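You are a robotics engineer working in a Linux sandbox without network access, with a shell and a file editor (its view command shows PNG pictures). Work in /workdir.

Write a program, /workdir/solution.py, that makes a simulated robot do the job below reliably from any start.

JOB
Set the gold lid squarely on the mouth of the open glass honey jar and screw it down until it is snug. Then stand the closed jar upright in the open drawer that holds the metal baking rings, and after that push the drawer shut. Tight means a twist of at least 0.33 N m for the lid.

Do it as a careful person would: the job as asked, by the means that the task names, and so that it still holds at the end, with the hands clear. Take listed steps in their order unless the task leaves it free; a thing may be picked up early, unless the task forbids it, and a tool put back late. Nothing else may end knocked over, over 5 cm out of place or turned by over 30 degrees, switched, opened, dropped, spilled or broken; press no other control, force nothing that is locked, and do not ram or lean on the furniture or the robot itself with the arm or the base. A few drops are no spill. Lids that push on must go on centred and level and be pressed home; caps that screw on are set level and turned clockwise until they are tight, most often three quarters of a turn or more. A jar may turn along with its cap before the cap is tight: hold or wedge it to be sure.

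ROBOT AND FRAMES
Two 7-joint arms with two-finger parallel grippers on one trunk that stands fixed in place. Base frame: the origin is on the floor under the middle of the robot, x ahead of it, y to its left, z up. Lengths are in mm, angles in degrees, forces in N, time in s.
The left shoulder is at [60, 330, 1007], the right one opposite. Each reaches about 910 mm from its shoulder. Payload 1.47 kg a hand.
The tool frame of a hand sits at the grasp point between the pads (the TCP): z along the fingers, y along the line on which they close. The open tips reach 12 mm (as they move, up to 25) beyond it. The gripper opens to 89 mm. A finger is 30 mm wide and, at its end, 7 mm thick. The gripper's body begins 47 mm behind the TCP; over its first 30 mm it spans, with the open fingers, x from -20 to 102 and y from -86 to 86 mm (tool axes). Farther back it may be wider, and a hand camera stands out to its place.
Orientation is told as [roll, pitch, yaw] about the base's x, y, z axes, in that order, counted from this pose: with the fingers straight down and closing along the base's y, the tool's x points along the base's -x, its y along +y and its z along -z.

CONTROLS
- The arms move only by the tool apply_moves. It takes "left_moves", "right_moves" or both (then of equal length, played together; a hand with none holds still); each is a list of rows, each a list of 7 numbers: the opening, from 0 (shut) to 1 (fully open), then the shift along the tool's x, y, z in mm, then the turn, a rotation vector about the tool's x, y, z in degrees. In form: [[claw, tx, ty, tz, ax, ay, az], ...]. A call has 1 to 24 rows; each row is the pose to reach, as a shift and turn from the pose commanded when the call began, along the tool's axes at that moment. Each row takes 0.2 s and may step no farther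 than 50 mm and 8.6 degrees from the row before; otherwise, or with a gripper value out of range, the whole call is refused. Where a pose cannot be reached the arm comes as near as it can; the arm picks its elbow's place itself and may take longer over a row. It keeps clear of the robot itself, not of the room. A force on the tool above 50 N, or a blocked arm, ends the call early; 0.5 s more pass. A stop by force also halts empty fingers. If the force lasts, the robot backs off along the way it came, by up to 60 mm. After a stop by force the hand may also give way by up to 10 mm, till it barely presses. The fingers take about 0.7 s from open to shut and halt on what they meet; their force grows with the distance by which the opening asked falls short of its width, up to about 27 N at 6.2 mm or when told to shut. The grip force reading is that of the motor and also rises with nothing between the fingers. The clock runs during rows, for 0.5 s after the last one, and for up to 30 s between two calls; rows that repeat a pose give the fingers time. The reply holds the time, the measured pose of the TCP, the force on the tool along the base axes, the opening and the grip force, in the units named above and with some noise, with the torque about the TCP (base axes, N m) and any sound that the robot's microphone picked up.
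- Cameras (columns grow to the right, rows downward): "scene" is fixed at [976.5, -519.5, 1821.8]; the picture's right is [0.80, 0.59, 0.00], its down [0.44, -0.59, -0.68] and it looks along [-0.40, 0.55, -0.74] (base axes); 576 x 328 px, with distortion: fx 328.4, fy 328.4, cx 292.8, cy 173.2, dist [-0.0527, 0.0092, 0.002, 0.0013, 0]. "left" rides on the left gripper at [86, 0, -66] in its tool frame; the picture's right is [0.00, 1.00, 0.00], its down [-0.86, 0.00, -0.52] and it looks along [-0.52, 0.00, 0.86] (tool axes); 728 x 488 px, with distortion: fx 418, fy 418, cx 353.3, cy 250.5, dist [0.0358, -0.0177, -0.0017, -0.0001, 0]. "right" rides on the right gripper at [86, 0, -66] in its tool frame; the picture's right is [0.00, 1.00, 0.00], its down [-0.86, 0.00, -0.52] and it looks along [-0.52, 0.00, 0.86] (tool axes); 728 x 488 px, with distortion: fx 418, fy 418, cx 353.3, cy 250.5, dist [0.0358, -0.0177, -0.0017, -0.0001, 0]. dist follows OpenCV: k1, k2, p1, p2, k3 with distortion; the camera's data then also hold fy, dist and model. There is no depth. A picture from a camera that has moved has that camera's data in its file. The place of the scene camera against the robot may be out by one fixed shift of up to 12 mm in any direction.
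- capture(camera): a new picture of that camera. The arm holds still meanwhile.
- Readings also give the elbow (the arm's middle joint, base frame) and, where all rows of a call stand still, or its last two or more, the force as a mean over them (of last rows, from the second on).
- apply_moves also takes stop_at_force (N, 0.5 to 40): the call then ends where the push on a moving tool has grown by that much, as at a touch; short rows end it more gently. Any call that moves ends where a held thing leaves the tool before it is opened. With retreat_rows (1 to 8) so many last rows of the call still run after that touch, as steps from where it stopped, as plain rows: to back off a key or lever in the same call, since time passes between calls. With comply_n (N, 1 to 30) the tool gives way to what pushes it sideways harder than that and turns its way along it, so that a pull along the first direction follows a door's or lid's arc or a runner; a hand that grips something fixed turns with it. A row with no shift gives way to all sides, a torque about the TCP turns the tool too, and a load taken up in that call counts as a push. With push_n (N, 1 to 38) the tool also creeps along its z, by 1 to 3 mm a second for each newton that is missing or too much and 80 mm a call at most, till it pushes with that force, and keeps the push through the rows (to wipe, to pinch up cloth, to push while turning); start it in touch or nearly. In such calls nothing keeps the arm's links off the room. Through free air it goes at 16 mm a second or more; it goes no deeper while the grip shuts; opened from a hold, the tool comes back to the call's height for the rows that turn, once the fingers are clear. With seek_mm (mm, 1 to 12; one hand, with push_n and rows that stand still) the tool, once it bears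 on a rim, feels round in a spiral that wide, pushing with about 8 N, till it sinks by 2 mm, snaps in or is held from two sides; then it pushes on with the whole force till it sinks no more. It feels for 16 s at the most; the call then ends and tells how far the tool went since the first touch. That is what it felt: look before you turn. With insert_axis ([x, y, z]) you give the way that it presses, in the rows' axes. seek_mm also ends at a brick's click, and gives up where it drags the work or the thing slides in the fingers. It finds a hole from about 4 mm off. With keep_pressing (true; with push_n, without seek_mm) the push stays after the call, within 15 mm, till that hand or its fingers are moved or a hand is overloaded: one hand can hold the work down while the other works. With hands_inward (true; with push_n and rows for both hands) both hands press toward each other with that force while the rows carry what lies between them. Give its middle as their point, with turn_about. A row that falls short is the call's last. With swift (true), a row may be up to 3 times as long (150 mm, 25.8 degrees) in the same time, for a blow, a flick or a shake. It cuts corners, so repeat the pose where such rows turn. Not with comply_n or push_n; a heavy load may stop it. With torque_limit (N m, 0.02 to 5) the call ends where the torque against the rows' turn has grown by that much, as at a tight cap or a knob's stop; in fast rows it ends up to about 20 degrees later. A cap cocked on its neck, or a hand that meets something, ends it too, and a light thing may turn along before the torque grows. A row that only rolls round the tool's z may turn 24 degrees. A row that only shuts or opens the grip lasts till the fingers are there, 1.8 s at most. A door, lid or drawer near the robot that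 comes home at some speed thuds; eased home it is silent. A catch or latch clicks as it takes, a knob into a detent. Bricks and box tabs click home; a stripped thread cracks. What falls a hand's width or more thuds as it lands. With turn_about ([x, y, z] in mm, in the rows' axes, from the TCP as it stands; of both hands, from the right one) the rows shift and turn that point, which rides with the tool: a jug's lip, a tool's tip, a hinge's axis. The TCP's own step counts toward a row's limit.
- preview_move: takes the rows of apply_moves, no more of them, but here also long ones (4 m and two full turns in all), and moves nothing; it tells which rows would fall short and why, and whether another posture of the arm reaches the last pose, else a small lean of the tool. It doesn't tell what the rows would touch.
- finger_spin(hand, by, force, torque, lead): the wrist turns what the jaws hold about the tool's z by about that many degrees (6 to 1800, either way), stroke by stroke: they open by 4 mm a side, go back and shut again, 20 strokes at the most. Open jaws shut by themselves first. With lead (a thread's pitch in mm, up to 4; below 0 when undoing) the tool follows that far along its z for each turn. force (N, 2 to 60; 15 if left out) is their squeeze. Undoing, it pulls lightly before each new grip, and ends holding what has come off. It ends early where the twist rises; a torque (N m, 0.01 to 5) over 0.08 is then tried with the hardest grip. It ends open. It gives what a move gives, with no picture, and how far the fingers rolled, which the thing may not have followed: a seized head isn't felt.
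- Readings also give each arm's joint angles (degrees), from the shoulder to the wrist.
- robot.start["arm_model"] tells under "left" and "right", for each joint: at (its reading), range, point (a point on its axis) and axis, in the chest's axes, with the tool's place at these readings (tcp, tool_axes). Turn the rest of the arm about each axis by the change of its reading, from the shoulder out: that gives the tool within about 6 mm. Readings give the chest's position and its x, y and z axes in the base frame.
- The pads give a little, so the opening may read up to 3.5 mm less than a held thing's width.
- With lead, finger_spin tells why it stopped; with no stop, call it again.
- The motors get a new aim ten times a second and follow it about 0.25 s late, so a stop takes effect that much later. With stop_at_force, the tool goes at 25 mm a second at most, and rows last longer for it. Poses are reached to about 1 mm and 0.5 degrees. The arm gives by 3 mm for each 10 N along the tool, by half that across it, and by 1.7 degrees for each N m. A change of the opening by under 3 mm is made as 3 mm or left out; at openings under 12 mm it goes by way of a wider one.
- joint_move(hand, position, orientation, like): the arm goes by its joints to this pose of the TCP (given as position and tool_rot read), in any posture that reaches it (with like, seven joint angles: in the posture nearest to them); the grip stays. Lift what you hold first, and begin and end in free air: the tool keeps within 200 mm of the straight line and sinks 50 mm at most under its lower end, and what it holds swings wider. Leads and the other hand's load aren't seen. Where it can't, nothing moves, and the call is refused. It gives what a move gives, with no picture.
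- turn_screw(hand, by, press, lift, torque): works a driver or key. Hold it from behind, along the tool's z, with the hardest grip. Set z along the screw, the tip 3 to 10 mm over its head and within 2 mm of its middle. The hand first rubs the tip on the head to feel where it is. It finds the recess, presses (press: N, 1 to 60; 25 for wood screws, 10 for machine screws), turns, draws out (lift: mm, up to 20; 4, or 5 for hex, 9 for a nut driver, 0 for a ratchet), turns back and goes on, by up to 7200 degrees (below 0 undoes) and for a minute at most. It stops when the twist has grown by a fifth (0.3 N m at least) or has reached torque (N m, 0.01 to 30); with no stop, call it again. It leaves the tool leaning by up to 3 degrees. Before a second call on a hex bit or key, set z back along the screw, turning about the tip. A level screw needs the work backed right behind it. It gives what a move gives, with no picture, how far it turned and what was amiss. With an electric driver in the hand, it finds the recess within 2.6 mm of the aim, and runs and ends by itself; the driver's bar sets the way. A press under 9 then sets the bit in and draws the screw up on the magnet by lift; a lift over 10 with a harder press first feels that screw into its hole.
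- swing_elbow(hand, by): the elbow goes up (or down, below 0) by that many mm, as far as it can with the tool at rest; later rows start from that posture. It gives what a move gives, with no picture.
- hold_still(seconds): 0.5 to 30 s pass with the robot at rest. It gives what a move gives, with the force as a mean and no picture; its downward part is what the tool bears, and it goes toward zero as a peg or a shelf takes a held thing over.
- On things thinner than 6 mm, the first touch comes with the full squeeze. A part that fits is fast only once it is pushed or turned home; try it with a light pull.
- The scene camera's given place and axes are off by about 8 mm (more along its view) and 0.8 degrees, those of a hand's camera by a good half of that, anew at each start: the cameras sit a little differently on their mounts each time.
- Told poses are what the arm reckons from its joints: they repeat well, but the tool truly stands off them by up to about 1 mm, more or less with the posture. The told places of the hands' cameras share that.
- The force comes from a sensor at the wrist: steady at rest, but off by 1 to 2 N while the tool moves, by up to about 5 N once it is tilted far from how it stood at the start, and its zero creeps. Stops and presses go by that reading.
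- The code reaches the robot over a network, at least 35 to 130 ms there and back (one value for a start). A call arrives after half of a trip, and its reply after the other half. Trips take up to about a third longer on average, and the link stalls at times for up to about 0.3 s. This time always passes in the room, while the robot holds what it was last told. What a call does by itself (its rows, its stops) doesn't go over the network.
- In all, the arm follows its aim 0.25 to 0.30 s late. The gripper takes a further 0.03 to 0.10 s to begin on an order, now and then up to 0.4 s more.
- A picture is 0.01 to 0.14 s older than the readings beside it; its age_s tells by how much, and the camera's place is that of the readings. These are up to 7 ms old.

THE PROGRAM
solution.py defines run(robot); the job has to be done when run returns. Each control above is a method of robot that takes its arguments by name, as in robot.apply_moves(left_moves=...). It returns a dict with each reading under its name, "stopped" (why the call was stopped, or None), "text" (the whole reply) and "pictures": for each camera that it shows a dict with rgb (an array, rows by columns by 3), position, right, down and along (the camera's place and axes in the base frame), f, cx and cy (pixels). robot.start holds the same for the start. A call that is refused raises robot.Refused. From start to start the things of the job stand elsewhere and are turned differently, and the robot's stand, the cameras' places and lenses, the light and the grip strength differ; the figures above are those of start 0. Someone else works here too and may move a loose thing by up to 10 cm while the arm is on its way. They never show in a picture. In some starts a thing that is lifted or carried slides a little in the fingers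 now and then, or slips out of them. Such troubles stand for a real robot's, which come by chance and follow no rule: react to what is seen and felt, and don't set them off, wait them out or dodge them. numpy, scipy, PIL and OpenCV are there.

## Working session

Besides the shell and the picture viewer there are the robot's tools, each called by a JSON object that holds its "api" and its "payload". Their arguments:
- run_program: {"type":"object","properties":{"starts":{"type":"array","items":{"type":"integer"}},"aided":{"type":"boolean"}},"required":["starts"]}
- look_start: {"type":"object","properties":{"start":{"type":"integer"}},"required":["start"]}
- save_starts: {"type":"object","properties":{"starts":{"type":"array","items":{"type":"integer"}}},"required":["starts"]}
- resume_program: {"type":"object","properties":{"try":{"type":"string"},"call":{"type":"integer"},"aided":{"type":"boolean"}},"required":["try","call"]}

Start 0 reads:
clock: 0.0
left_position: [290.8, 657.4, 1185.6]
left_tool_rot: [0.0, 0.1, 0.0]
left_contact_force: [0.0, 0.0, 0.0]
left_wrist_torque: [0.0, 0.0, 0.0]
left_finger_gap: 88.9
left_grip_force: 0.1
left_joint angles: [-32.6, -11.3, -18.5, 92.0, -3.6, 98.8, 128.6]
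left_elbow: [44.0, 338.9, 1304.0]
right_position: [314.4, -61.8, 1236.7]
right_tool_rot: [0.0, 0.0, 0.0]
right_contact_force: [0.0, 0.0, 0.0]
right_wrist_torque: [0.0, 0.0, 0.0]
right_finger_gap: 88.9
right_grip_force: 0.1
right_joint angles: [38.5, -11.9, 6.3, 83.9, 1.4, 107.9, -134.8]
right_elbow: [49.0, -331.0, 1304.0]
chest position: [0.2, -0.1, 1007.1]
chest axes: [[1.0, 0.0002, 0.0], [-0.0002, 1.0, 0.0], [0.0, 0.0, 1.0]]
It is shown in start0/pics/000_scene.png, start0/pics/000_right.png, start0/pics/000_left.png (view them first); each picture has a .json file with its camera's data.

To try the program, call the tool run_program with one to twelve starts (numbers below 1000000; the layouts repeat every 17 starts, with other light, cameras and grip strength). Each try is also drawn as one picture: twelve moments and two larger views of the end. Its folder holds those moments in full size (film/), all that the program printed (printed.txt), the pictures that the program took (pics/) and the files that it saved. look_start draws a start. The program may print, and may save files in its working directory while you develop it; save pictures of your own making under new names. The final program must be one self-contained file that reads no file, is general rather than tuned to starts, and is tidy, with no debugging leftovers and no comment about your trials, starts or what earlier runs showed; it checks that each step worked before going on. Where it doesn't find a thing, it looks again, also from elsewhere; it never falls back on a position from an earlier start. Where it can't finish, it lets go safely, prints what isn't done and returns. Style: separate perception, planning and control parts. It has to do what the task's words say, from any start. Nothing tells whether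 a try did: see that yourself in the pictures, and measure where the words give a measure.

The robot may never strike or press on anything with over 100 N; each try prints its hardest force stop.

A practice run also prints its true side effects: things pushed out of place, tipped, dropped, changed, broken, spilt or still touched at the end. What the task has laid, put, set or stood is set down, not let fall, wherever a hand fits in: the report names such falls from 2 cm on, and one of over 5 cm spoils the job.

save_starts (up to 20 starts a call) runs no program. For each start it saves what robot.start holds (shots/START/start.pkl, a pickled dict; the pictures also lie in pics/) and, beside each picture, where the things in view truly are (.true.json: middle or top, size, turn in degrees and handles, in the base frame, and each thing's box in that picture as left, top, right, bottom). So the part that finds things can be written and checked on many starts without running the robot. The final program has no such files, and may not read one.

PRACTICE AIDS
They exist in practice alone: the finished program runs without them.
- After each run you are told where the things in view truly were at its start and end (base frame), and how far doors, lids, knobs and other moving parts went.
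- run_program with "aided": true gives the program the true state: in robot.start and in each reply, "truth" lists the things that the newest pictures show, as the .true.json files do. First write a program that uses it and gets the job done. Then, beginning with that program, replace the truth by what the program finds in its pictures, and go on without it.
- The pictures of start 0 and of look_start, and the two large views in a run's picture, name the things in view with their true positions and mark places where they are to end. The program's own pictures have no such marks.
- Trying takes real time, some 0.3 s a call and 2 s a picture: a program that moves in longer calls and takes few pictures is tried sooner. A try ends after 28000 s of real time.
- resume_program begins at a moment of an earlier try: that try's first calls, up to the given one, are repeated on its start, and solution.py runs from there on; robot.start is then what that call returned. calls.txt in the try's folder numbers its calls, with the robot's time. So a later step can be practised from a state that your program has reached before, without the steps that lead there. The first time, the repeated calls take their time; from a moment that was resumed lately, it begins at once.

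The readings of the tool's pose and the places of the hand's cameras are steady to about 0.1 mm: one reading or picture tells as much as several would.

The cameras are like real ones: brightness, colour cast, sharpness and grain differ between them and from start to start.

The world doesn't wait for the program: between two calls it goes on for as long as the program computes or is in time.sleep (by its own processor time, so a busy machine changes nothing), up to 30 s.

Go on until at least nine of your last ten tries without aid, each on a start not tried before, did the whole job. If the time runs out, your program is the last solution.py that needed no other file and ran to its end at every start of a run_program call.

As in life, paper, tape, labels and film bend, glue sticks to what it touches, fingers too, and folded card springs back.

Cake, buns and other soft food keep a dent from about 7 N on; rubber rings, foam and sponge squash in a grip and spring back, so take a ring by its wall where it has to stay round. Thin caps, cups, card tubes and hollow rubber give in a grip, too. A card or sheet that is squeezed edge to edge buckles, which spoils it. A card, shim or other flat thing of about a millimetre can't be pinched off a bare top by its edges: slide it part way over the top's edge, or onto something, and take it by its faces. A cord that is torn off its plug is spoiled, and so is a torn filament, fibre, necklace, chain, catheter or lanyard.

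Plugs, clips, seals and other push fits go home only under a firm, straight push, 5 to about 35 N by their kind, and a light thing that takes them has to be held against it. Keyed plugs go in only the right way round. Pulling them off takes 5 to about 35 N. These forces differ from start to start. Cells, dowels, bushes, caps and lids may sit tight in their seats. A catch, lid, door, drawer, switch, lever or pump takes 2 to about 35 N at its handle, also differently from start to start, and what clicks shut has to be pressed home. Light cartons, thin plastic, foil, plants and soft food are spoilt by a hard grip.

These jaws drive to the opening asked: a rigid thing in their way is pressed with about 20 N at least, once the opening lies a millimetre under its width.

```bash
cd /workdir && ls -laR . | head -50 && cat start0/pics/*.json && nproc && free -g && python3 -V
```

```text
.:
total 16
drwxr-xr-x  4 agent agent 4096 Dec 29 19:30 .
drwxr-xr-x 22 root  root  4096 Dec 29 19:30 ..
drwxr-xr-x  2 agent agent 4096 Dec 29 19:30 pics
drwxr-xr-x  3 agent agent 4096 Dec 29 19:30 start0

./pics:
total 8
drwxr-xr-x 2 agent agent 4096 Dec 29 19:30 .
drwxr-xr-x 4 agent agent 4096 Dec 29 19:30 ..

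./start0:
total 12
drwxr-xr-x 3 agent agent 4096 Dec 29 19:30 .
drwxr-xr-x 4 agent agent 4096 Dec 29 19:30 ..
drwxr-xr-x 2 agent agent 4096 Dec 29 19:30 pics

./start0/pics:
total 1260
drwxr-xr-x 2 agent agent   4096 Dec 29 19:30 .
drwxr-xr-x 3 agent agent   4096 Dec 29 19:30 ..
-rw-r--r-- 1 agent agent    268 Jan  1  1970 000_left.json
-rw-r--r-- 1 agent agent 448777 Jan  1  1970 000_left.png
-rw-r--r-- 1 agent agent    270 Jan  1  1970 000_right.json
-rw-r--r-- 1 agent agent 509428 Jan  1  1970 000_right.png
-rw-r--r-- 1 agent agent    272 Jan  1  1970 000_scene.json
-rw-r--r-- 1 agent agent 303345 Jan  1  1970 000_scene.png
{"position": [204.7, 657.5, 1250.9], "right": [0.0, 1.0, -0.0001], "down": [0.8564, 0.0, 0.5163], "along": [0.5163, -0.0001, -0.8564], "f": 418.0, "cx": 353.3, "cy": 250.5, "fy": 418.0, "dist": [0.0358, -0.0177, -0.0017, -0.0001, 0], "model": "radial", "age_s": 0.103}{"position": [228.1, -62.6, 1302.7], "right": [0.0007, 1.0, 0.0005], "down": [0.8561, -0.0008, 0.5168], "along": [0.5168, 0.0, -0.8561], "f": 418.0, "cx": 353.3, "cy": 250.5, "fy": 418.0, "dist": [0.0358, -0.0177, -0.0017, -0.0001, 0], "model": "radial", "age_s": 0.109}{"position": [976.5, -519.5, 1821.8], "right": [0.8043, 0.5942, 0.0], "down": [0.4367, -0.5912, -0.678], "along": [-0.4028, 0.5453, -0.7351], "f": 328.4, "cx": 292.8, "cy": 173.2, "fy": 328.4, "dist": [-0.0527, 0.0092, 0.002, 0.0013, 0], "model": "radial", "age_s": 0.117}2
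               total        used        free      shared  buff/cache   available
Mem:               3           0           3           0           0           3
Swap:              0           0           0
Python 3.13.15
```

View /workdir/start0/pics/000_scene.png

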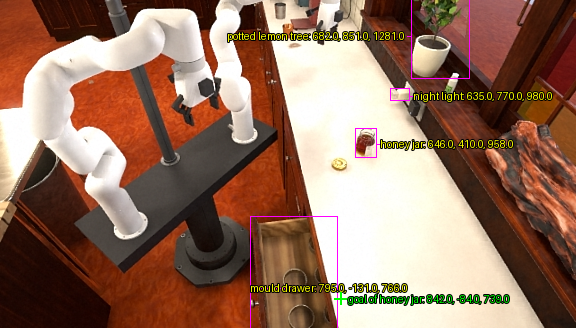

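View /workdir/start0/pics/000_right.png

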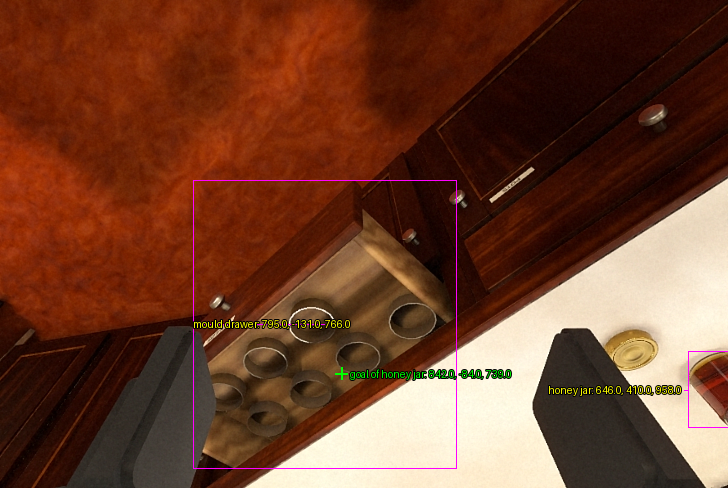

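View /workdir/start0/pics/000_left.png

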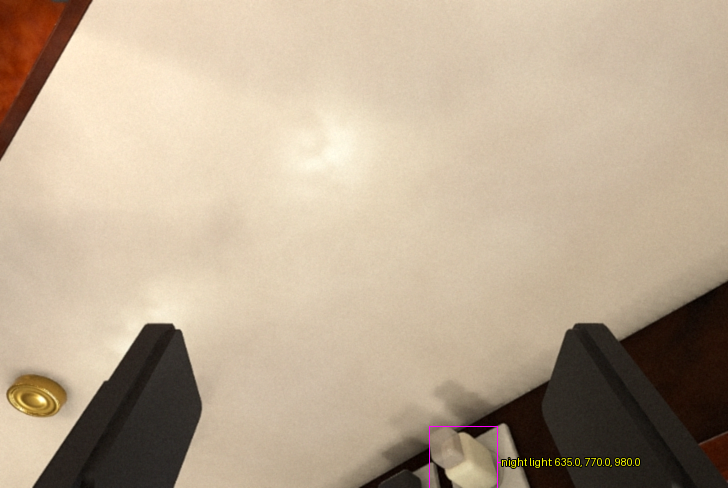

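{"api": "save_starts", "payload": {"starts": [0,1,2,3,4,5,6,7,8,9,10,11,12,13,14,15,16]}}

```text
shots/0: start.pkl, pics/000_scene.true.json, pics/000_right.true.json, pics/000_left.true.json
shots/1: start.pkl, pics/000_scene.true.json, pics/000_right.true.json, pics/000_left.true.json
shots/2: start.pkl, pics/000_scene.true.json, pics/000_right.true.json, pics/000_left.true.json
shots/3: start.pkl, pics/000_scene.true.json, pics/000_right.true.json, pics/000_left.true.json
shots/4: start.pkl, pics/000_scene.true.json, pics/000_right.true.json, pics/000_left.true.json
shots/5: start.pkl, pics/000_scene.true.json, pics/000_right.true.json, pics/000_left.true.json
shots/6: start.pkl, pics/000_scene.true.json, pics/000_right.true.json, pics/000_left.true.json
shots/7: start.pkl, pics/000_scene.true.json, pics/000_right.true.json, pics/000_left.true.json
shots/8: start.pkl, pics/000_scene.true.json, pics/000_right.true.json, pics/000_left.true.json
shots/9: start.pkl, pics/000_scene.true.json, pics/000_right.true.json, pics/000_left.true.json
shots/10: start.pkl, pics/000_scene.true.json, pics/000_right.true.json, pics/000_left.true.json
shots/11: start.pkl, pics/000_scene.true.json, pics/000_right.true.json, pics/000_left.true.json
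shots/12: start.pkl, pics/000_scene.true.json, pics/000_right.true.json, pics/000_left.true.json
shots/13: start.pkl, pics/000_scene.true.json, pics/000_right.true.json, pics/000_left.true.json
shots/14: start.pkl, pics/000_scene.true.json, pics/000_right.true.json, pics/000_left.true.json
shots/15: start.pkl, pics/000_scene.true.json, pics/000_right.true.json, pics/000_left.true.json
shots/16: start.pkl, pics/000_scene.true.json, pics/000_right.true.json, pics/000_left.true.json
```

```bash
cd /workdir && ls -R shots/0 && for f in shots/0/pics/*.true.json; do echo $f; cat $f; echo; done; python3 -c "
import pickle
d=pickle.load(open('shots/0/start.pkl','rb'))
for k,v in d.items():
    if k=='pictures':
        for c,p in v.items():
            print(c,{a:(b if a!='rgb' else b.shape) for a,b in p.items()})
    else: print(k,':',v)
"; pip list 2>/dev/null
```

```text
shots/0:
pics
start.pkl

shots/0/pics:
000_left.json
000_left.png
000_left.true.json
000_right.json
000_right.png
000_right.true.json
000_scene.json
000_scene.png
000_scene.true.json
shots/0/pics/000_left.true.json
{"time_s": 0.0, "things": [{"name": "honey jar", "centre": [646.0, 410.0, 958.0], "size": [70.0, 70.0, 96.0], "yaw": 127.0, "tilt": 0, "foot_top_z": [910.0, 1006.0]}, {"name": "u tin drawer", "top": [842.0, -84.0, 739.0], "size": [506.0, 451.0], "yaw": -45.0}, {"name": "mould drawer", "centre": [795.0, -131.0, 766.0], "handles": [[645.0, -281.0, 772.0]], "moves": "slides", "axis": [-0.71, -0.71, 0.0], "now": 200.0, "shut_open": [0.0, 380.0]}, {"name": "night light", "centre": [635.0, 770.0, 980.0], "size": [36.0, 42.0, 94.0], "yaw": -45.0, "tilt": 90, "foot_top_z": [959.0, 1001.0], "box": [429, 426, 497, 494]}, {"name": "potted lemon tree", "centre": [682.0, 851.0, 1281.0], "size": [140.0, 272.0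, 422.0], "yaw": -135.0, "tilt": 0, "foot_top_z": [1070.0, 1492.0]}]}
shots/0/pics/000_right.true.json
{"time_s": 0.0, "things": [{"name": "honey jar", "centre": [646.0, 410.0, 958.0], "size": [70.0, 70.0, 96.0], "yaw": 127.0, "tilt": 0, "foot_top_z": [910.0, 1006.0], "box": [688, 351, 731, 427]}, {"name": "u tin drawer", "top": [842.0, -84.0, 739.0], "size": [506.0, 451.0], "yaw": -45.0}, {"name": "mould drawer", "centre": [795.0, -131.0, 766.0], "handles": [[645.0, -281.0, 772.0]], "moves": "slides", "axis": [-0.71, -0.71, 0.0], "now": 200.0, "shut_open": [0.0, 380.0], "box": [193, 180, 456, 468]}, {"name": "night light", "centre": [635.0, 770.0, 980.0], "size": [36.0, 42.0, 94.0], "yaw": -45.0, "tilt": 90, "foot_top_z": [959.0, 1001.0]}, {"name": "potted lemon tree", "centre": [682.0, 851.0, 1281.0], "size": [140.0, 272.0, 422.0], "yaw": -135.0, "tilt": 0, "foot_top_z": [1070.0, 1492.0]}]}
shots/0/pics/000_scene.true.json
{"time_s": 0.0, "things": [{"name": "honey jar", "centre": [646.0, 410.0, 958.0], "size": [70.0, 70.0, 96.0], "yaw": 127.0, "tilt": 0, "foot_top_z": [910.0, 1006.0], "box": [355, 128, 376, 157]}, {"name": "u tin drawer", "top": [842.0, -84.0, 739.0], "size": [506.0, 451.0], "yaw": -45.0}, {"name": "mould drawer", "centre": [795.0, -131.0, 766.0], "handles": [[645.0, -281.0, 772.0]], "moves": "slides", "axis": [-0.71, -0.71, 0.0], "now": 200.0, "shut_open": [0.0, 380.0], "box": [250, 216, 337, 355]}, {"name": "night light", "centre": [635.0, 770.0, 980.0], "size": [36.0, 42.0, 94.0], "yaw": -45.0, "tilt": 90, "foot_top_z": [959.0, 1001.0], "box": [390, 88, 409, 100]}, {"name": "potted lemon tree", "centre": [682.0, 851.0, 1281.0], "size": [140.0, 272.0, 422.0], "yaw": -135.0, "tilt": 0, "foot_top_z": [1070.0, 1492.0], "box": [411, -6, 469, 78]}]}
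stopped : None
text : clock: 0.0
left_position: [290.8, 657.4, 1185.6]
left_tool_rot: [0.0, 0.1, 0.0]
left_contact_force: [0.0, 0.0, 0.0]
left_wrist_torque: [0.0, 0.0, 0.0]
left_finger_gap: 88.9
left_grip_force: 0.1
left_joint angles: [-32.6, -11.3, -18.5, 92.0, -3.6, 98.8, 128.6]
left_elbow: [44.0, 338.9, 1304.0]
right_position: [314.4, -61.8, 1236.7]
right_tool_rot: [0.0, 0.0, 0.0]
right_contact_force: [0.0, 0.0, 0.0]
right_wrist_torque: [0.0, 0.0, 0.0]
right_finger_gap: 88.9
right_grip_force: 0.1
right_joint angles: [38.5, -11.9, 6.3, 83.9, 1.4, 107.9, -134.8]
right_elbow: [49.0, -331.0, 1304.0]
chest position: [0.2, -0.1, 1007.1]
chest axes: [[1.0, 0.0002, 0.0], [-0.0002, 1.0, 0.0], [0.0, 0.0, 1.0]]
clock : 0.0
left_position : [290.8, 657.4, 1185.6]
left_tool_rot : [0.0, 0.1, 0.0]
left_contact_force : [0.0, 0.0, 0.0]
left_wrist_torque : [0.0, 0.0, 0.0]
left_finger_gap : 88.9
left_grip_force : 0.1
left_joint angles : [-32.6, -11.3, -18.5, 92.0, -3.6, 98.8, 128.6]
left_elbow : [44.0, 338.9, 1304.0]
right_position : [314.4, -61.8, 1236.7]
right_tool_rot : [0.0, 0.0, 0.0]
right_contact_force : [0.0, 0.0, 0.0]
right_wrist_torque : [0.0, 0.0, 0.0]
right_finger_gap : 88.9
right_grip_force : 0.1
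right_joint angles : [38.5, -11.9, 6.3, 83.9, 1.4, 107.9, -134.8]
right_elbow : [49.0, -331.0, 1304.0]
chest position : [0.2, -0.1, 1007.1]
chest axes : [[1.0, 0.0002, 0.0], [-0.0002, 1.0, 0.0], [0.0, 0.0, 1.0]]
scene {'position': array([ 976.5, -519.5, 1821.8]), 'right': array([0.8043, 0.5942, 0.    ]), 'down': array([ 0.4367, -0.5912, -0.678 ]), 'along': array([-0.4028,  0.5453, -0.7351]), 'f': 328.4, 'cx': 292.8, 'cy': 173.2, 'fy': 328.4, 'dist': array([-0.0527,  0.0092,  0.002 ,  0.0013,  0.    ]), 'model': 'radial', 'age_s': 0.117, 'rgb': (328, 576, 3)}
right {'position': array([ 228.1,  -62.6, 1302.7]), 'right': array([7.e-04, 1.e+00, 5.e-04]), 'down': array([ 8.561e-01, -8.000e-04,  5.168e-01]), 'along': array([ 0.5168,  0.    , -0.8561]), 'f': 418.0, 'cx': 353.3, 'cy': 250.5, 'fy': 418.0, 'dist': array([ 0.0358, -0.0177, -0.0017, -0.0001,  0.    ]), 'model': 'radial', 'age_s': 0.109, 'rgb': (488, 728, 3)}
left {'position': array([ 204.7,  657.5, 1250.9]), 'right': array([ 0.e+00,  1.e+00, -1.e-04]), 'down': array([0.8564, 0.    , 0.5163]), 'along': array([ 5.163e-01, -1.000e-04, -8.564e-01]), 'f': 418.0, 'cx': 353.3, 'cy': 250.5, 'fy': 418.0, 'dist': array([ 0.0358, -0.0177, -0.0017, -0.0001,  0.    ]), 'model': 'radial', 'age_s': 0.103, 'rgb': (488, 728, 3)}
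arm_model : {'left': {'at': [-32.64, -11.29, -18.55, 91.97, -3.63, 98.81, 128.61], 'range': [[-175.0, 175.0], [-116.0, 118.0], [-175.0, 175.0], [-3.0, 181.0], [-175.0, 175.0], [-95.0, 178.0], [-175.0, 175.0]], 'point': [[60.0, 330.0, 0.0], [60.0, 330.0, 0.0], [11.7, 299.1, 287.3], [43.8, 339.4, 297.1], [243.8, 597.9, 425.5], [243.8, 597.9, 425.5], [291.1, 657.2, 328.4]], 'axis': [[0.0, 0.0, -1.0], [-0.5394, 0.842, 0.0], [0.1649, 0.1056, -0.9806], [-0.7741, 0.63, -0.0623], [-0.6166, -0.7725, -0.1519], [-0.7816, 0.6237, 0.0003], [0.001, 0.0007, 1.0]], 'slides': [False, False, False, False, False, False, False], 'tcp': [291.0, 657.1, 178.7], 'tool_axes': [[-1.0, -0.0003, 0.001], [-0.0003, 1.0, -0.0007], [-0.001, -0.0007, -1.0]]}, 'right': {'at': [38.52, -11.9, 6.35, 83.93, 1.38, 107.91, -134.83], 'range': [[-175.0, 175.0], [-116.0, 118.0], [-175.0, 175.0], [-3.0, 181.0], [-175.0, 175.0], [-95.0, 178.0], [-175.0, 175.0]], 'point': [[60.0, -330.0, 0.0], [60.0, -330.0, 0.0], [12.7, -367.6, 286.7], [49.1, -331.3, 297.5], [260.8, -115.8, 476.4], [260.8, -115.8, 476.4], [314.4, -61.9, 379.4]], 'axis': [[0.0, 0.0, 1.0], [-0.6228, 0.7824, 0.0], [-0.1613, -0.1284, 0.9785], [-0.7037, 0.7102, -0.0228], [0.671, 0.6748, 0.3072], [-0.7091, 0.7051, 0.0001], [-0.0002, -0.0001, -1.0]], 'slides': [False, False, False, False, False, False, False], 'tcp': [314.3, -61.9, 229.6], 'tool_axes': [[-1.0, 0.0002, 0.0002], [0.0002, 1.0, -0.0001], [-0.0002, -0.0001, -1.0]]}}
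```

```bash
cd /workdir && cat > summ.py <<'E'
import pickle,json,sys,numpy as np
from PIL import Image, ImageDraw
S=[int(a) for a in sys.argv[1:]] or range(17)
for s in S:
    d=pickle.load(open(f'shots/{s}/start.pkl','rb'))
    th={}
    for c in ('scene','left','right'):
        for t in json.load(open(f'shots/{s}/pics/000_{c}.true.json'))['things']:
            th.setdefault(t['name'],t)
    print('==',s,'L',d['left_position'],d['left_tool_rot'],'R',d['right_position'],d['right_tool_rot'],d['chest position'], d['pictures']['scene']['position'],d['pictures']['scene']['rgb'].shape,d['pictures']['left']['rgb'].shape, d['pictures']['left']['f'])
    for n,t in th.items():
        t=dict(t);t.pop('box',None);t.pop('name');print('   ',n,t)
E
python3 summ.py; python3 -c "
import cv2,scipy,numpy,PIL;print(cv2.__version__,scipy.__version__,numpy.__version__,PIL.__version__)"; python3 -c "import matplotlib"
```

```text
== 0 L [290.8, 657.4, 1185.6] [0.0, 0.1, 0.0] R [314.4, -61.8, 1236.7] [0.0, 0.0, 0.0] [0.2, -0.1, 1007.1] [ 976.5 -519.5 1821.8] (328, 576, 3) (488, 728, 3) 418.0
    honey jar {'centre': [646.0, 410.0, 958.0], 'size': [70.0, 70.0, 96.0], 'yaw': 127.0, 'tilt': 0, 'foot_top_z': [910.0, 1006.0]}
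    u tin drawer {'top': [842.0, -84.0, 739.0], 'size': [506.0, 451.0], 'yaw': -45.0}
    mould drawer {'centre': [795.0, -131.0, 766.0], 'handles': [[645.0, -281.0, 772.0]], 'moves': 'slides', 'axis': [-0.71, -0.71, 0.0], 'now': 200.0, 'shut_open': [0.0, 380.0]}
    night light {'centre': [635.0, 770.0, 980.0], 'size': [36.0, 42.0, 94.0], 'yaw': -45.0, 'tilt': 90, 'foot_top_z': [959.0, 1001.0]}
    potted lemon tree {'centre': [682.0, 851.0, 1281.0], 'size': [140.0, 272.0, 422.0], 'yaw': -135.0, 'tilt': 0, 'foot_top_z': [1070.0, 1492.0]}
== 1 L [320.4, -11.4, 1240.6] [0.0, 0.0, 0.0] R [393.7, -497.8, 1236.5] [0.0, 0.0, 0.0] [-0.0, 0.1, 1007.0] [ -14.6 -743.9 1670.3] (328, 576, 3) (488, 728, 3) 418.0
    honey jar {'centre': [560.0, -130.0, 958.0], 'size': [70.0, 70.0, 96.0], 'yaw': -86.0, 'tilt': 0, 'foot_top_z': [910.0, 1006.0]}
    u tin drawer {'top': [585.0, -505.0, 739.0], 'size': [506.0, 451.0], 'yaw': -90.0}
    mould drawer {'centre': [519.0, -505.0, 766.0], 'handles': [[307.0, -505.0, 772.0]], 'moves': 'slides', 'axis': [-1.0, 0.0, 0.0], 'now': 200.0, 'shut_open': [0.0, 380.0]}
== 2 L [270.3, 283.4, 1245.7] [-0.1, 0.0, 0.0] R [390.1, -33.0, 1196.0] [0.0, 0.0, 0.0] [-0.1, 0.2, 1006.8] [ 503.5 -681.8 1493.4] (328, 576, 3) (488, 728, 3) 418.0
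    honey jar {'centre': [509.0, 298.0, 958.0], 'size': [70.0, 70.0, 96.0], 'yaw': 57.0, 'tilt': 0, 'foot_top_z': [910.0, 1006.0]}
    u tin drawer {'top': [771.0, 57.0, 739.0], 'size': [506.0, 451.0], 'yaw': -45.0}
    mould drawer {'centre': [725.0, 10.0, 766.0], 'handles': [[574.0, -140.0, 772.0]], 'moves': 'slides', 'axis': [-0.71, -0.71, 0.0], 'now': 200.0, 'shut_open': [0.0, 380.0]}
    lid {'centre': [537.0, 424.0, 917.0], 'size': [60.0, 59.0, 14.0], 'yaw': -135.0, 'tilt': 0, 'foot_top_z': [910.0, 924.0]}
== 3 L [311.4, 237.8, 1270.7] [0.1, 0.1, 0.0] R [311.0, -77.2, 1269.3] [0.0, 0.0, 0.0] [-0.1, -0.0, 1006.9] [ 481.  -563.1 1725.4] (328, 576, 3) (488, 728, 3) 418.0
    honey jar {'centre': [587.0, 241.0, 958.0], 'size': [70.0, 70.0, 96.0], 'yaw': -162.0, 'tilt': 0, 'foot_top_z': [910.0, 1006.0]}
    u tin drawer {'top': [842.0, -14.0, 739.0], 'size': [506.0, 451.0], 'yaw': -45.0}
    mould drawer {'centre': [795.0, -60.0, 766.0], 'handles': [[645.0, -211.0, 772.0]], 'moves': 'slides', 'axis': [-0.71, -0.71, 0.0], 'now': 200.0, 'shut_open': [0.0, 380.0]}
== 4 L [275.4, 163.4, 1288.2] [0.1, 0.0, 0.0] R [312.5, -71.9, 1255.8] [-0.1, -0.1, 0.0] [0.1, 0.1, 1007.0] [ 566.1 -787.3 1572.7] (328, 576, 3) (488, 728, 3) 418.0
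    honey jar {'centre': [737.0, 238.0, 958.0], 'size': [70.0, 70.0, 96.0], 'yaw': 102.0, 'tilt': 0, 'foot_top_z': [910.0, 1006.0]}
    u tin drawer {'top': [842.0, -84.0, 739.0], 'size': [506.0, 451.0], 'yaw': -45.0}
    mould drawer {'centre': [795.0, -131.0, 766.0], 'handles': [[645.0, -281.0, 772.0]], 'moves': 'slides', 'axis': [-0.71, -0.71, 0.0], 'now': 200.0, 'shut_open': [0.0, 380.0]}
== 5 L [302.6, 648.4, 1231.7] [0.0, 0.0, 0.0] R [377.4, -106.5, 1221.1] [0.0, 0.0, -0.1] [-0.1, 0.0, 1007.0] [ 151.1  686.3 1846.4] (328, 576, 3) (488, 728, 3) 418.0
    honey jar {'centre': [735.0, 380.0, 958.0], 'size': [70.0, 70.0, 96.0], 'yaw': -116.0, 'tilt': 0, 'foot_top_z': [910.0, 1006.0]}
    u tin drawer {'top': [913.0, -84.0, 739.0], 'size': [506.0, 451.0], 'yaw': -45.0}
    mould drawer {'centre': [866.0, -131.0, 766.0], 'handles': [[716.0, -281.0, 772.0]], 'moves': 'slides', 'axis': [-0.71, -0.71, 0.0], 'now': 200.0, 'shut_open': [0.0, 380.0]}
== 6 L [328.2, 214.0, 1227.7] [0.0, 0.0, 0.1] R [313.8, -65.6, 1242.3] [0.0, -0.1, 0.0] [-0.1, -0.1, 1007.0] [ 930.7 -491.6 1725.1] (328, 576, 3) (488, 728, 3) 418.0
    honey jar {'centre': [591.0, 286.0, 958.0], 'size': [70.0, 70.0, 96.0], 'yaw': 45.0, 'tilt': 0, 'foot_top_z': [910.0, 1006.0]}
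    u tin drawer {'top': [771.0, -14.0, 739.0], 'size': [506.0, 451.0], 'yaw': -45.0}
    mould drawer {'centre': [725.0, -60.0, 766.0], 'handles': [[574.0, -211.0, 772.0]], 'moves': 'slides', 'axis': [-0.71, -0.71, 0.0], 'now': 200.0, 'shut_open': [0.0, 380.0]}
    lid {'centre': [537.0, 354.0, 917.0], 'size': [60.0, 59.0, 14.0], 'yaw': -135.0, 'tilt': 0, 'foot_top_z': [910.0, 924.0]}
== 7 L [310.6, 642.6, 1215.7] [0.0, 0.0, 0.0] R [377.0, -105.0, 1216.5] [-0.1, 0.1, 0.0] [-0.0, 0.0, 1007.1] [ 944.6 -638.6 1592.1] (328, 576, 3) (488, 728, 3) 418.0
    honey jar {'centre': [712.0, 210.0, 958.0], 'size': [70.0, 70.0, 96.0], 'yaw': 24.0, 'tilt': 0, 'foot_top_z': [910.0, 1006.0]}
    u tin drawer {'top': [771.0, -14.0, 739.0], 'size': [506.0, 451.0], 'yaw': -45.0}
    mould drawer {'centre': [725.0, -60.0, 766.0], 'handles': [[574.0, -211.0, 772.0]], 'moves': 'slides', 'axis': [-0.71, -0.71, 0.0], 'now': 200.0, 'shut_open': [0.0, 380.0]}
    night light {'centre': [565.0, 840.0, 980.0], 'size': [36.0, 42.0, 94.0], 'yaw': -45.0, 'tilt': 90, 'foot_top_z': [959.0, 1001.0]}
    potted lemon tree {'centre': [611.0, 921.0, 1281.0], 'size': [140.0, 272.0, 422.0], 'yaw': -135.0, 'tilt': 0, 'foot_top_z': [1070.0, 1492.0]}
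    plug-in charger {'centre': [655.0, 782.0, 980.0], 'size': [50.0, 58.0, 49.0], 'yaw': -45.0, 'tilt': 90, 'foot_top_z': [951.0, 1009.0]}
== 8 L [351.4, 173.8, 1224.0] [0.1, 0.1, 0.1] R [387.0, -61.4, 1162.0] [0.0, 0.0, 0.0] [0.0, -0.2, 1006.9] [ 805.7 -492.8 1758.2] (328, 576, 3) (488, 728, 3) 418.0
    honey jar {'centre': [655.0, 200.0, 958.0], 'size': [70.0, 70.0, 96.0], 'yaw': 30.0, 'tilt': 0, 'foot_top_z': [910.0, 1006.0]}
    u tin drawer {'top': [771.0, -14.0, 739.0], 'size': [506.0, 451.0], 'yaw': -45.0}
    mould drawer {'centre': [725.0, -60.0, 766.0], 'handles': [[574.0, -211.0, 772.0]], 'moves': 'slides', 'axis': [-0.71, -0.71, 0.0], 'now': 200.0, 'shut_open': [0.0, 380.0]}
    lid {'centre': [537.0, 354.0, 917.0], 'size': [60.0, 59.0, 14.0], 'yaw': -135.0, 'tilt': 0, 'foot_top_z': [910.0, 924.0]}
== 9 L [351.8, 171.5, 1261.8] [0.0, 0.1, -0.1] R [346.5, -181.9, 1259.8] [0.1, -0.1, 0.0] [0.1, -0.1, 1007.1] [ 334.3  433.  1728.1] (328, 576, 3) (488, 728, 3) 418.0
    honey jar {'centre': [727.0, 38.0, 958.0], 'size': [70.0, 70.0, 96.0], 'yaw': -137.0, 'tilt': 0, 'foot_top_z': [910.0, 1006.0]}
    u tin drawer {'top': [842.0, -84.0, 739.0], 'size': [506.0, 451.0], 'yaw': -45.0}
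    mould drawer {'centre': [795.0, -131.0, 766.0], 'handles': [[645.0, -281.0, 772.0]], 'moves': 'slides', 'axis': [-0.71, -0.71, 0.0], 'now': 200.0, 'shut_open': [0.0, 380.0]}
    lid {'centre': [608.0, 283.0, 917.0], 'size': [60.0, 59.0, 14.0], 'yaw': -135.0, 'tilt': 0, 'foot_top_z': [910.0, 924.0]}
== 10 L [347.6, 180.0, 1198.3] [0.0, 0.0, 0.0] R [311.4, -74.5, 1262.3] [0.0, -0.2, 0.1] [0.1, 0.0, 1007.1] [ 341.9  154.3 1848.3] (328, 576, 3) (488, 728, 3) 418.0
    honey jar {'centre': [801.0, 114.0, 958.0], 'size': [70.0, 70.0, 96.0], 'yaw': -107.0, 'tilt': 0, 'foot_top_z': [910.0, 1006.0]}
    u tin drawer {'top': [771.0, -14.0, 739.0], 'size': [506.0, 451.0], 'yaw': -45.0}
    mould drawer {'centre': [725.0, -60.0, 766.0], 'handles': [[574.0, -211.0, 772.0]], 'moves': 'slides', 'axis': [-0.71, -0.71, 0.0], 'now': 200.0, 'shut_open': [0.0, 380.0]}
    lid {'centre': [537.0, 354.0, 917.0], 'size': [60.0, 59.0, 14.0], 'yaw': -135.0, 'tilt': 0, 'foot_top_z': [910.0, 924.0]}
== 11 L [301.4, 650.2, 1203.9] [-0.1, 0.0, 0.0] R [376.6, -106.4, 1200.5] [-0.1, 0.1, 0.1] [-0.1, -0.0, 1006.8] [ 993.3 -647.3 1541.8] (328, 576, 3) (488, 728, 3) 418.0
    honey jar {'centre': [682.0, 253.0, 958.0], 'size': [70.0, 70.0, 96.0], 'yaw': 74.0, 'tilt': 0, 'foot_top_z': [910.0, 1006.0]}
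    u tin drawer {'top': [771.0, -14.0, 739.0], 'size': [506.0, 451.0], 'yaw': -45.0}
    mould drawer {'centre': [725.0, -60.0, 766.0], 'handles': [[574.0, -211.0, 772.0]], 'moves': 'slides', 'axis': [-0.71, -0.71, 0.0], 'now': 200.0, 'shut_open': [0.0, 380.0]}
    night light {'centre': [565.0, 841.0, 980.0], 'size': [36.0, 42.0, 94.0], 'yaw': -45.0, 'tilt': 90, 'foot_top_z': [959.0, 1001.0]}
    potted lemon tree {'centre': [611.0, 921.0, 1281.0], 'size': [140.0, 272.0, 422.0], 'yaw': -135.0, 'tilt': 0, 'foot_top_z': [1070.0, 1492.0]}
    plug-in charger {'centre': [655.0, 782.0, 980.0], 'size': [50.0, 58.0, 49.0], 'yaw': -45.0, 'tilt': 90, 'foot_top_z': [951.0, 1009.0]}
== 12 L [339.4, 195.5, 1263.8] [-0.1, -0.1, 0.0] R [305.6, -94.1, 1257.3] [0.1, 0.0, 0.2] [0.1, 0.0, 1007.1] [ 840.6 -708.6 1542.1] (328, 576, 3) (488, 728, 3) 418.0
    honey jar {'centre': [755.0, 229.0, 958.0], 'size': [70.0, 70.0, 96.0], 'yaw': 72.0, 'tilt': 0, 'foot_top_z': [910.0, 1006.0]}
    u tin drawer {'top': [771.0, -14.0, 739.0], 'size': [506.0, 451.0], 'yaw': -45.0}
    mould drawer {'centre': [725.0, -60.0, 766.0], 'handles': [[574.0, -211.0, 772.0]], 'moves': 'slides', 'axis': [-0.71, -0.71, 0.0], 'now': 200.0, 'shut_open': [0.0, 380.0]}
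    lid {'centre': [537.0, 354.0, 917.0], 'size': [60.0, 59.0, 14.0], 'yaw': -135.0, 'tilt': 0, 'foot_top_z': [910.0, 924.0]}
== 13 L [347.8, 179.1, 1195.6] [0.1, -0.1, 0.0] R [379.2, -97.1, 1213.8] [0.0, 0.0, 0.0] [-0.0, -0.0, 1007.0] [ 586.8 -596.3 1684.5] (328, 576, 3) (488, 728, 3) 418.0
    honey jar {'centre': [600.0, 172.0, 958.0], 'size': [70.0, 70.0, 96.0], 'yaw': -52.0, 'tilt': 0, 'foot_top_z': [910.0, 1006.0]}
    u tin drawer {'top': [771.0, -14.0, 739.0], 'size': [506.0, 451.0], 'yaw': -45.0}
    mould drawer {'centre': [725.0, -60.0, 766.0], 'handles': [[574.0, -211.0, 772.0]], 'moves': 'slides', 'axis': [-0.71, -0.71, 0.0], 'now': 200.0, 'shut_open': [0.0, 380.0]}
    lid {'centre': [537.0, 354.0, 917.0], 'size': [60.0, 59.0, 14.0], 'yaw': -135.0, 'tilt': 0, 'foot_top_z': [910.0, 924.0]}
== 14 L [343.7, 187.6, 1209.4] [0.0, 0.0, 0.0] R [312.0, -71.8, 1266.3] [0.0, 0.1, 0.1] [0.1, 0.2, 1007.0] [ 861.8 -548.9 1701.9] (328, 576, 3) (488, 728, 3) 418.0
    honey jar {'centre': [634.0, 132.0, 958.0], 'size': [70.0, 70.0, 96.0], 'yaw': 92.0, 'tilt': 0, 'foot_top_z': [910.0, 1006.0]}
    u tin drawer {'top': [771.0, -14.0, 739.0], 'size': [506.0, 451.0], 'yaw': -45.0}
    mould drawer {'centre': [725.0, -60.0, 766.0], 'handles': [[574.0, -211.0, 772.0]], 'moves': 'slides', 'axis': [-0.71, -0.71, 0.0], 'now': 200.0, 'shut_open': [0.0, 380.0]}
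    lid {'centre': [537.0, 354.0, 917.0], 'size': [60.0, 59.0, 14.0], 'yaw': -135.0, 'tilt': 0, 'foot_top_z': [910.0, 924.0]}
== 15 L [354.4, 167.0, 1223.2] [0.0, 0.0, 0.0] R [307.0, -91.6, 1266.6] [0.0, -0.2, 0.1] [0.2, 0.0, 1007.2] [ 109.2  710.1 1873.1] (328, 576, 3) (488, 728, 3) 418.0
    honey jar {'centre': [718.0, 100.0, 958.0], 'size': [70.0, 70.0, 96.0], 'yaw': -155.0, 'tilt': 0, 'foot_top_z': [910.0, 1006.0]}
    u tin drawer {'top': [842.0, -84.0, 739.0], 'size': [506.0, 451.0], 'yaw': -45.0}
    mould drawer {'centre': [795.0, -131.0, 766.0], 'handles': [[645.0, -281.0, 772.0]], 'moves': 'slides', 'axis': [-0.71, -0.71, 0.0], 'now': 200.0, 'shut_open': [0.0, 380.0]}
    lid {'centre': [608.0, 283.0, 917.0], 'size': [60.0, 59.0, 14.0], 'yaw': -135.0, 'tilt': 0, 'foot_top_z': [910.0, 924.0]}
== 16 L [258.1, 546.9, 1243.1] [0.0, 0.0, 0.0] R [297.3, -119.3, 1282.8] [0.0, -0.2, 0.0] [0.1, -0.1, 1007.0] [  60.8  506.7 1849.8] (328, 576, 3) (488, 728, 3) 418.0
    honey jar {'centre': [735.0, 212.0, 958.0], 'size': [70.0, 70.0, 96.0], 'yaw': -135.0, 'tilt': 0, 'foot_top_z': [910.0, 1006.0]}
    u tin drawer {'top': [842.0, -84.0, 739.0], 'size': [506.0, 451.0], 'yaw': -45.0}
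    mould drawer {'centre': [795.0, -131.0, 766.0], 'handles': [[645.0, -281.0, 772.0]], 'moves': 'slides', 'axis': [-0.71, -0.71, 0.0], 'now': 200.0, 'shut_open': [0.0, 380.0]}
4.12.0 1.16.1 2.3.5 12.3.0Traceback (most recent call last):
  File "<string>", line 1, in <module>
    import matplotlib
ModuleNotFoundError: No module named 'matplotlib'
```

```bash
cd /workdir && mkdir -p w && python3 -c "
import pickle,numpy as np
from PIL import Image, ImageDraw
for k,grp in enumerate([range(0,9),range(9,17)]):
    W=Image.new('RGB',(576*3,340*3))
    for i,s in enumerate(grp):
        d=pickle.load(open(f'shots/{s}/start.pkl','rb'))
        im=Image.fromarray(d['pictures']['scene']['rgb']); ImageDraw.Draw(im).text((4,4),str(s),fill=(0,255,0))
        W.paste(im,(576*(i%3),340*(i//3)))
    W.save(f'w/scenes{k}.png')
"
```

```text
(no output)
```

View /workdir/w/scenes0.png

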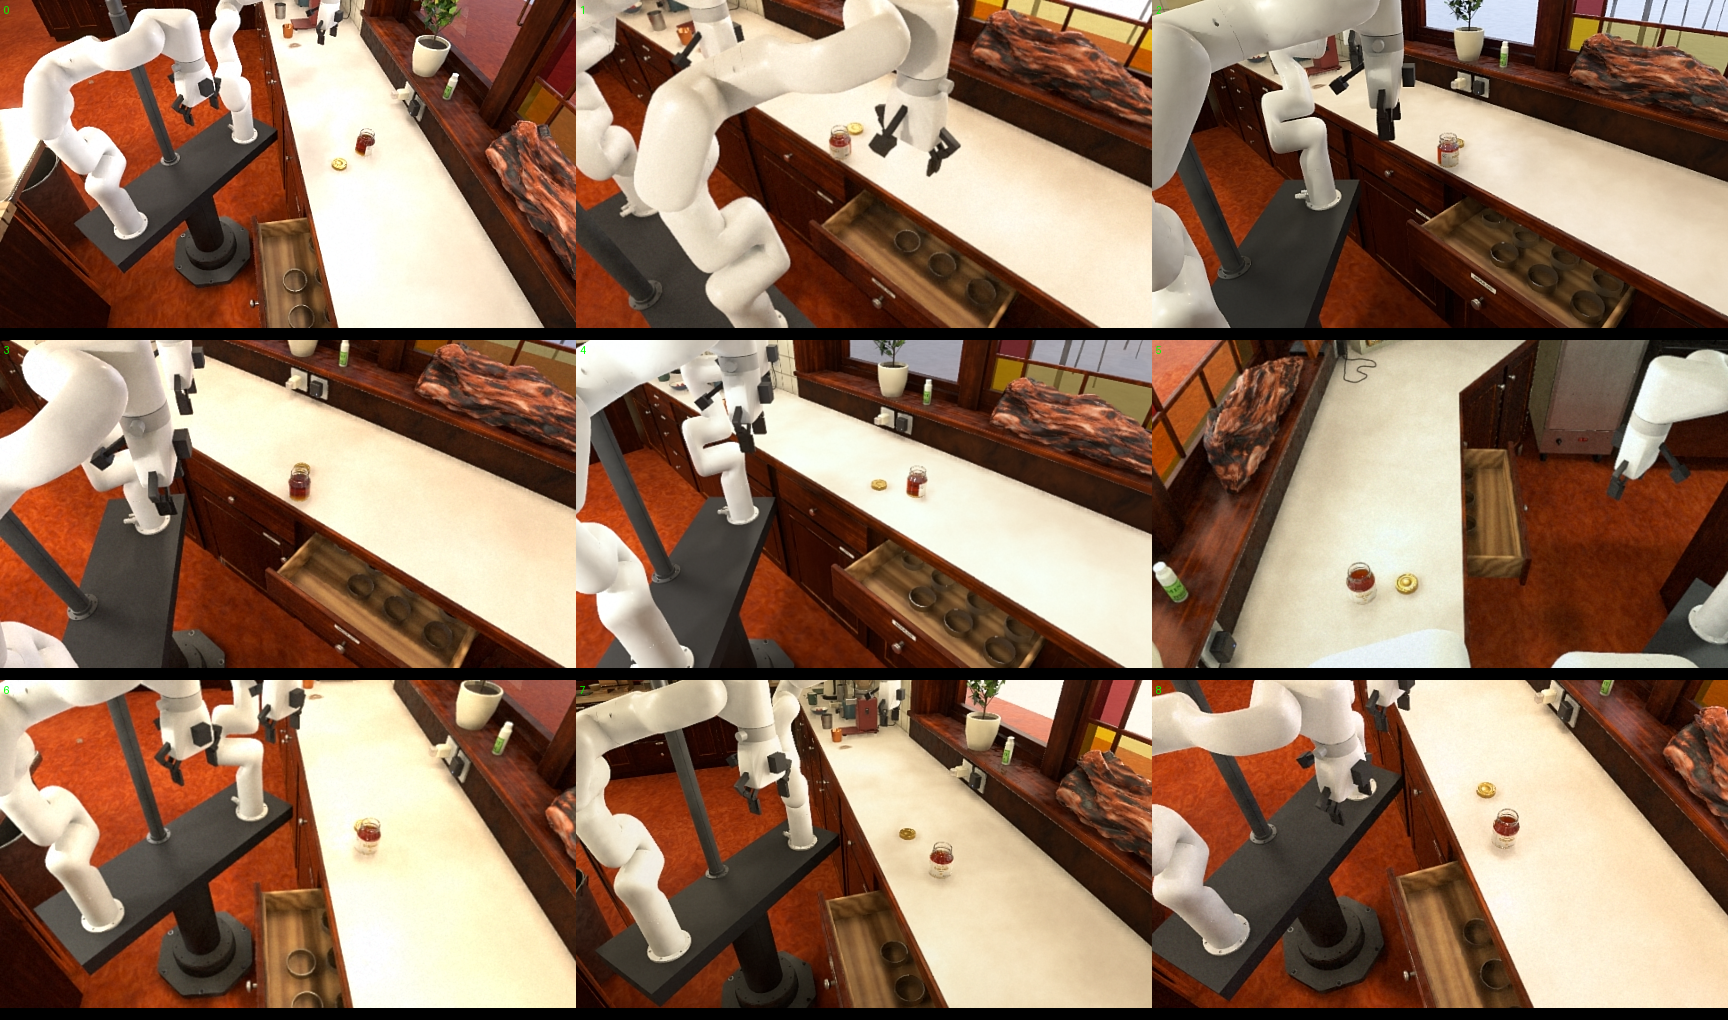

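View /workdir/w/scenes1.png

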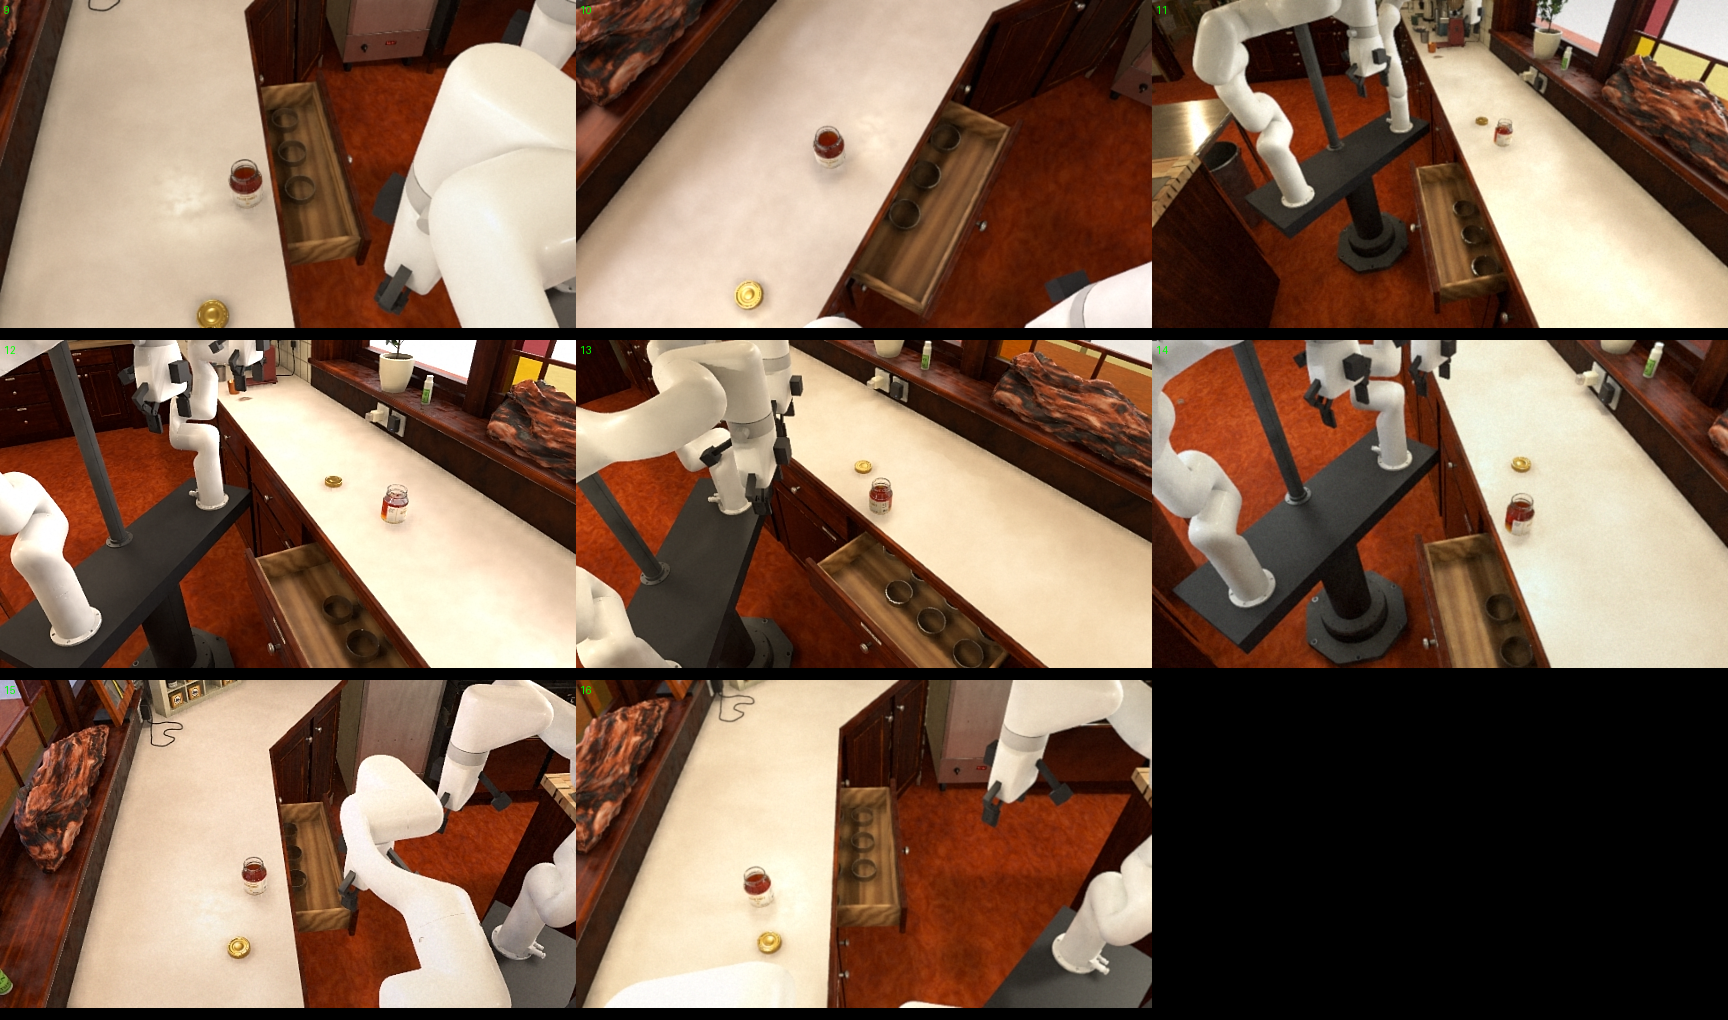

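```bash
cd /workdir && python3 -c "
import pickle,numpy as np
from PIL import Image, ImageDraw
for k,grp in enumerate([range(0,8),range(8,16)]):
    W=Image.new('RGB',(485*4,330*4))
    for i,s in enumerate(grp):
        d=pickle.load(open(f'shots/{s}/start.pkl','rb'))
        for j,c in enumerate(['right','left']):
            im=Image.fromarray(d['pictures'][c]['rgb']).resize((485,325),Image.LANCZOS); ImageDraw.Draw(im).text((4,4),str(s)+c,fill=(0,255,0))
            W.paste(im,(485*((i%2)*2+j),330*(i//2)))
    W.save(f'w/hands{k}.png')
"
```

```text
(no output)
```

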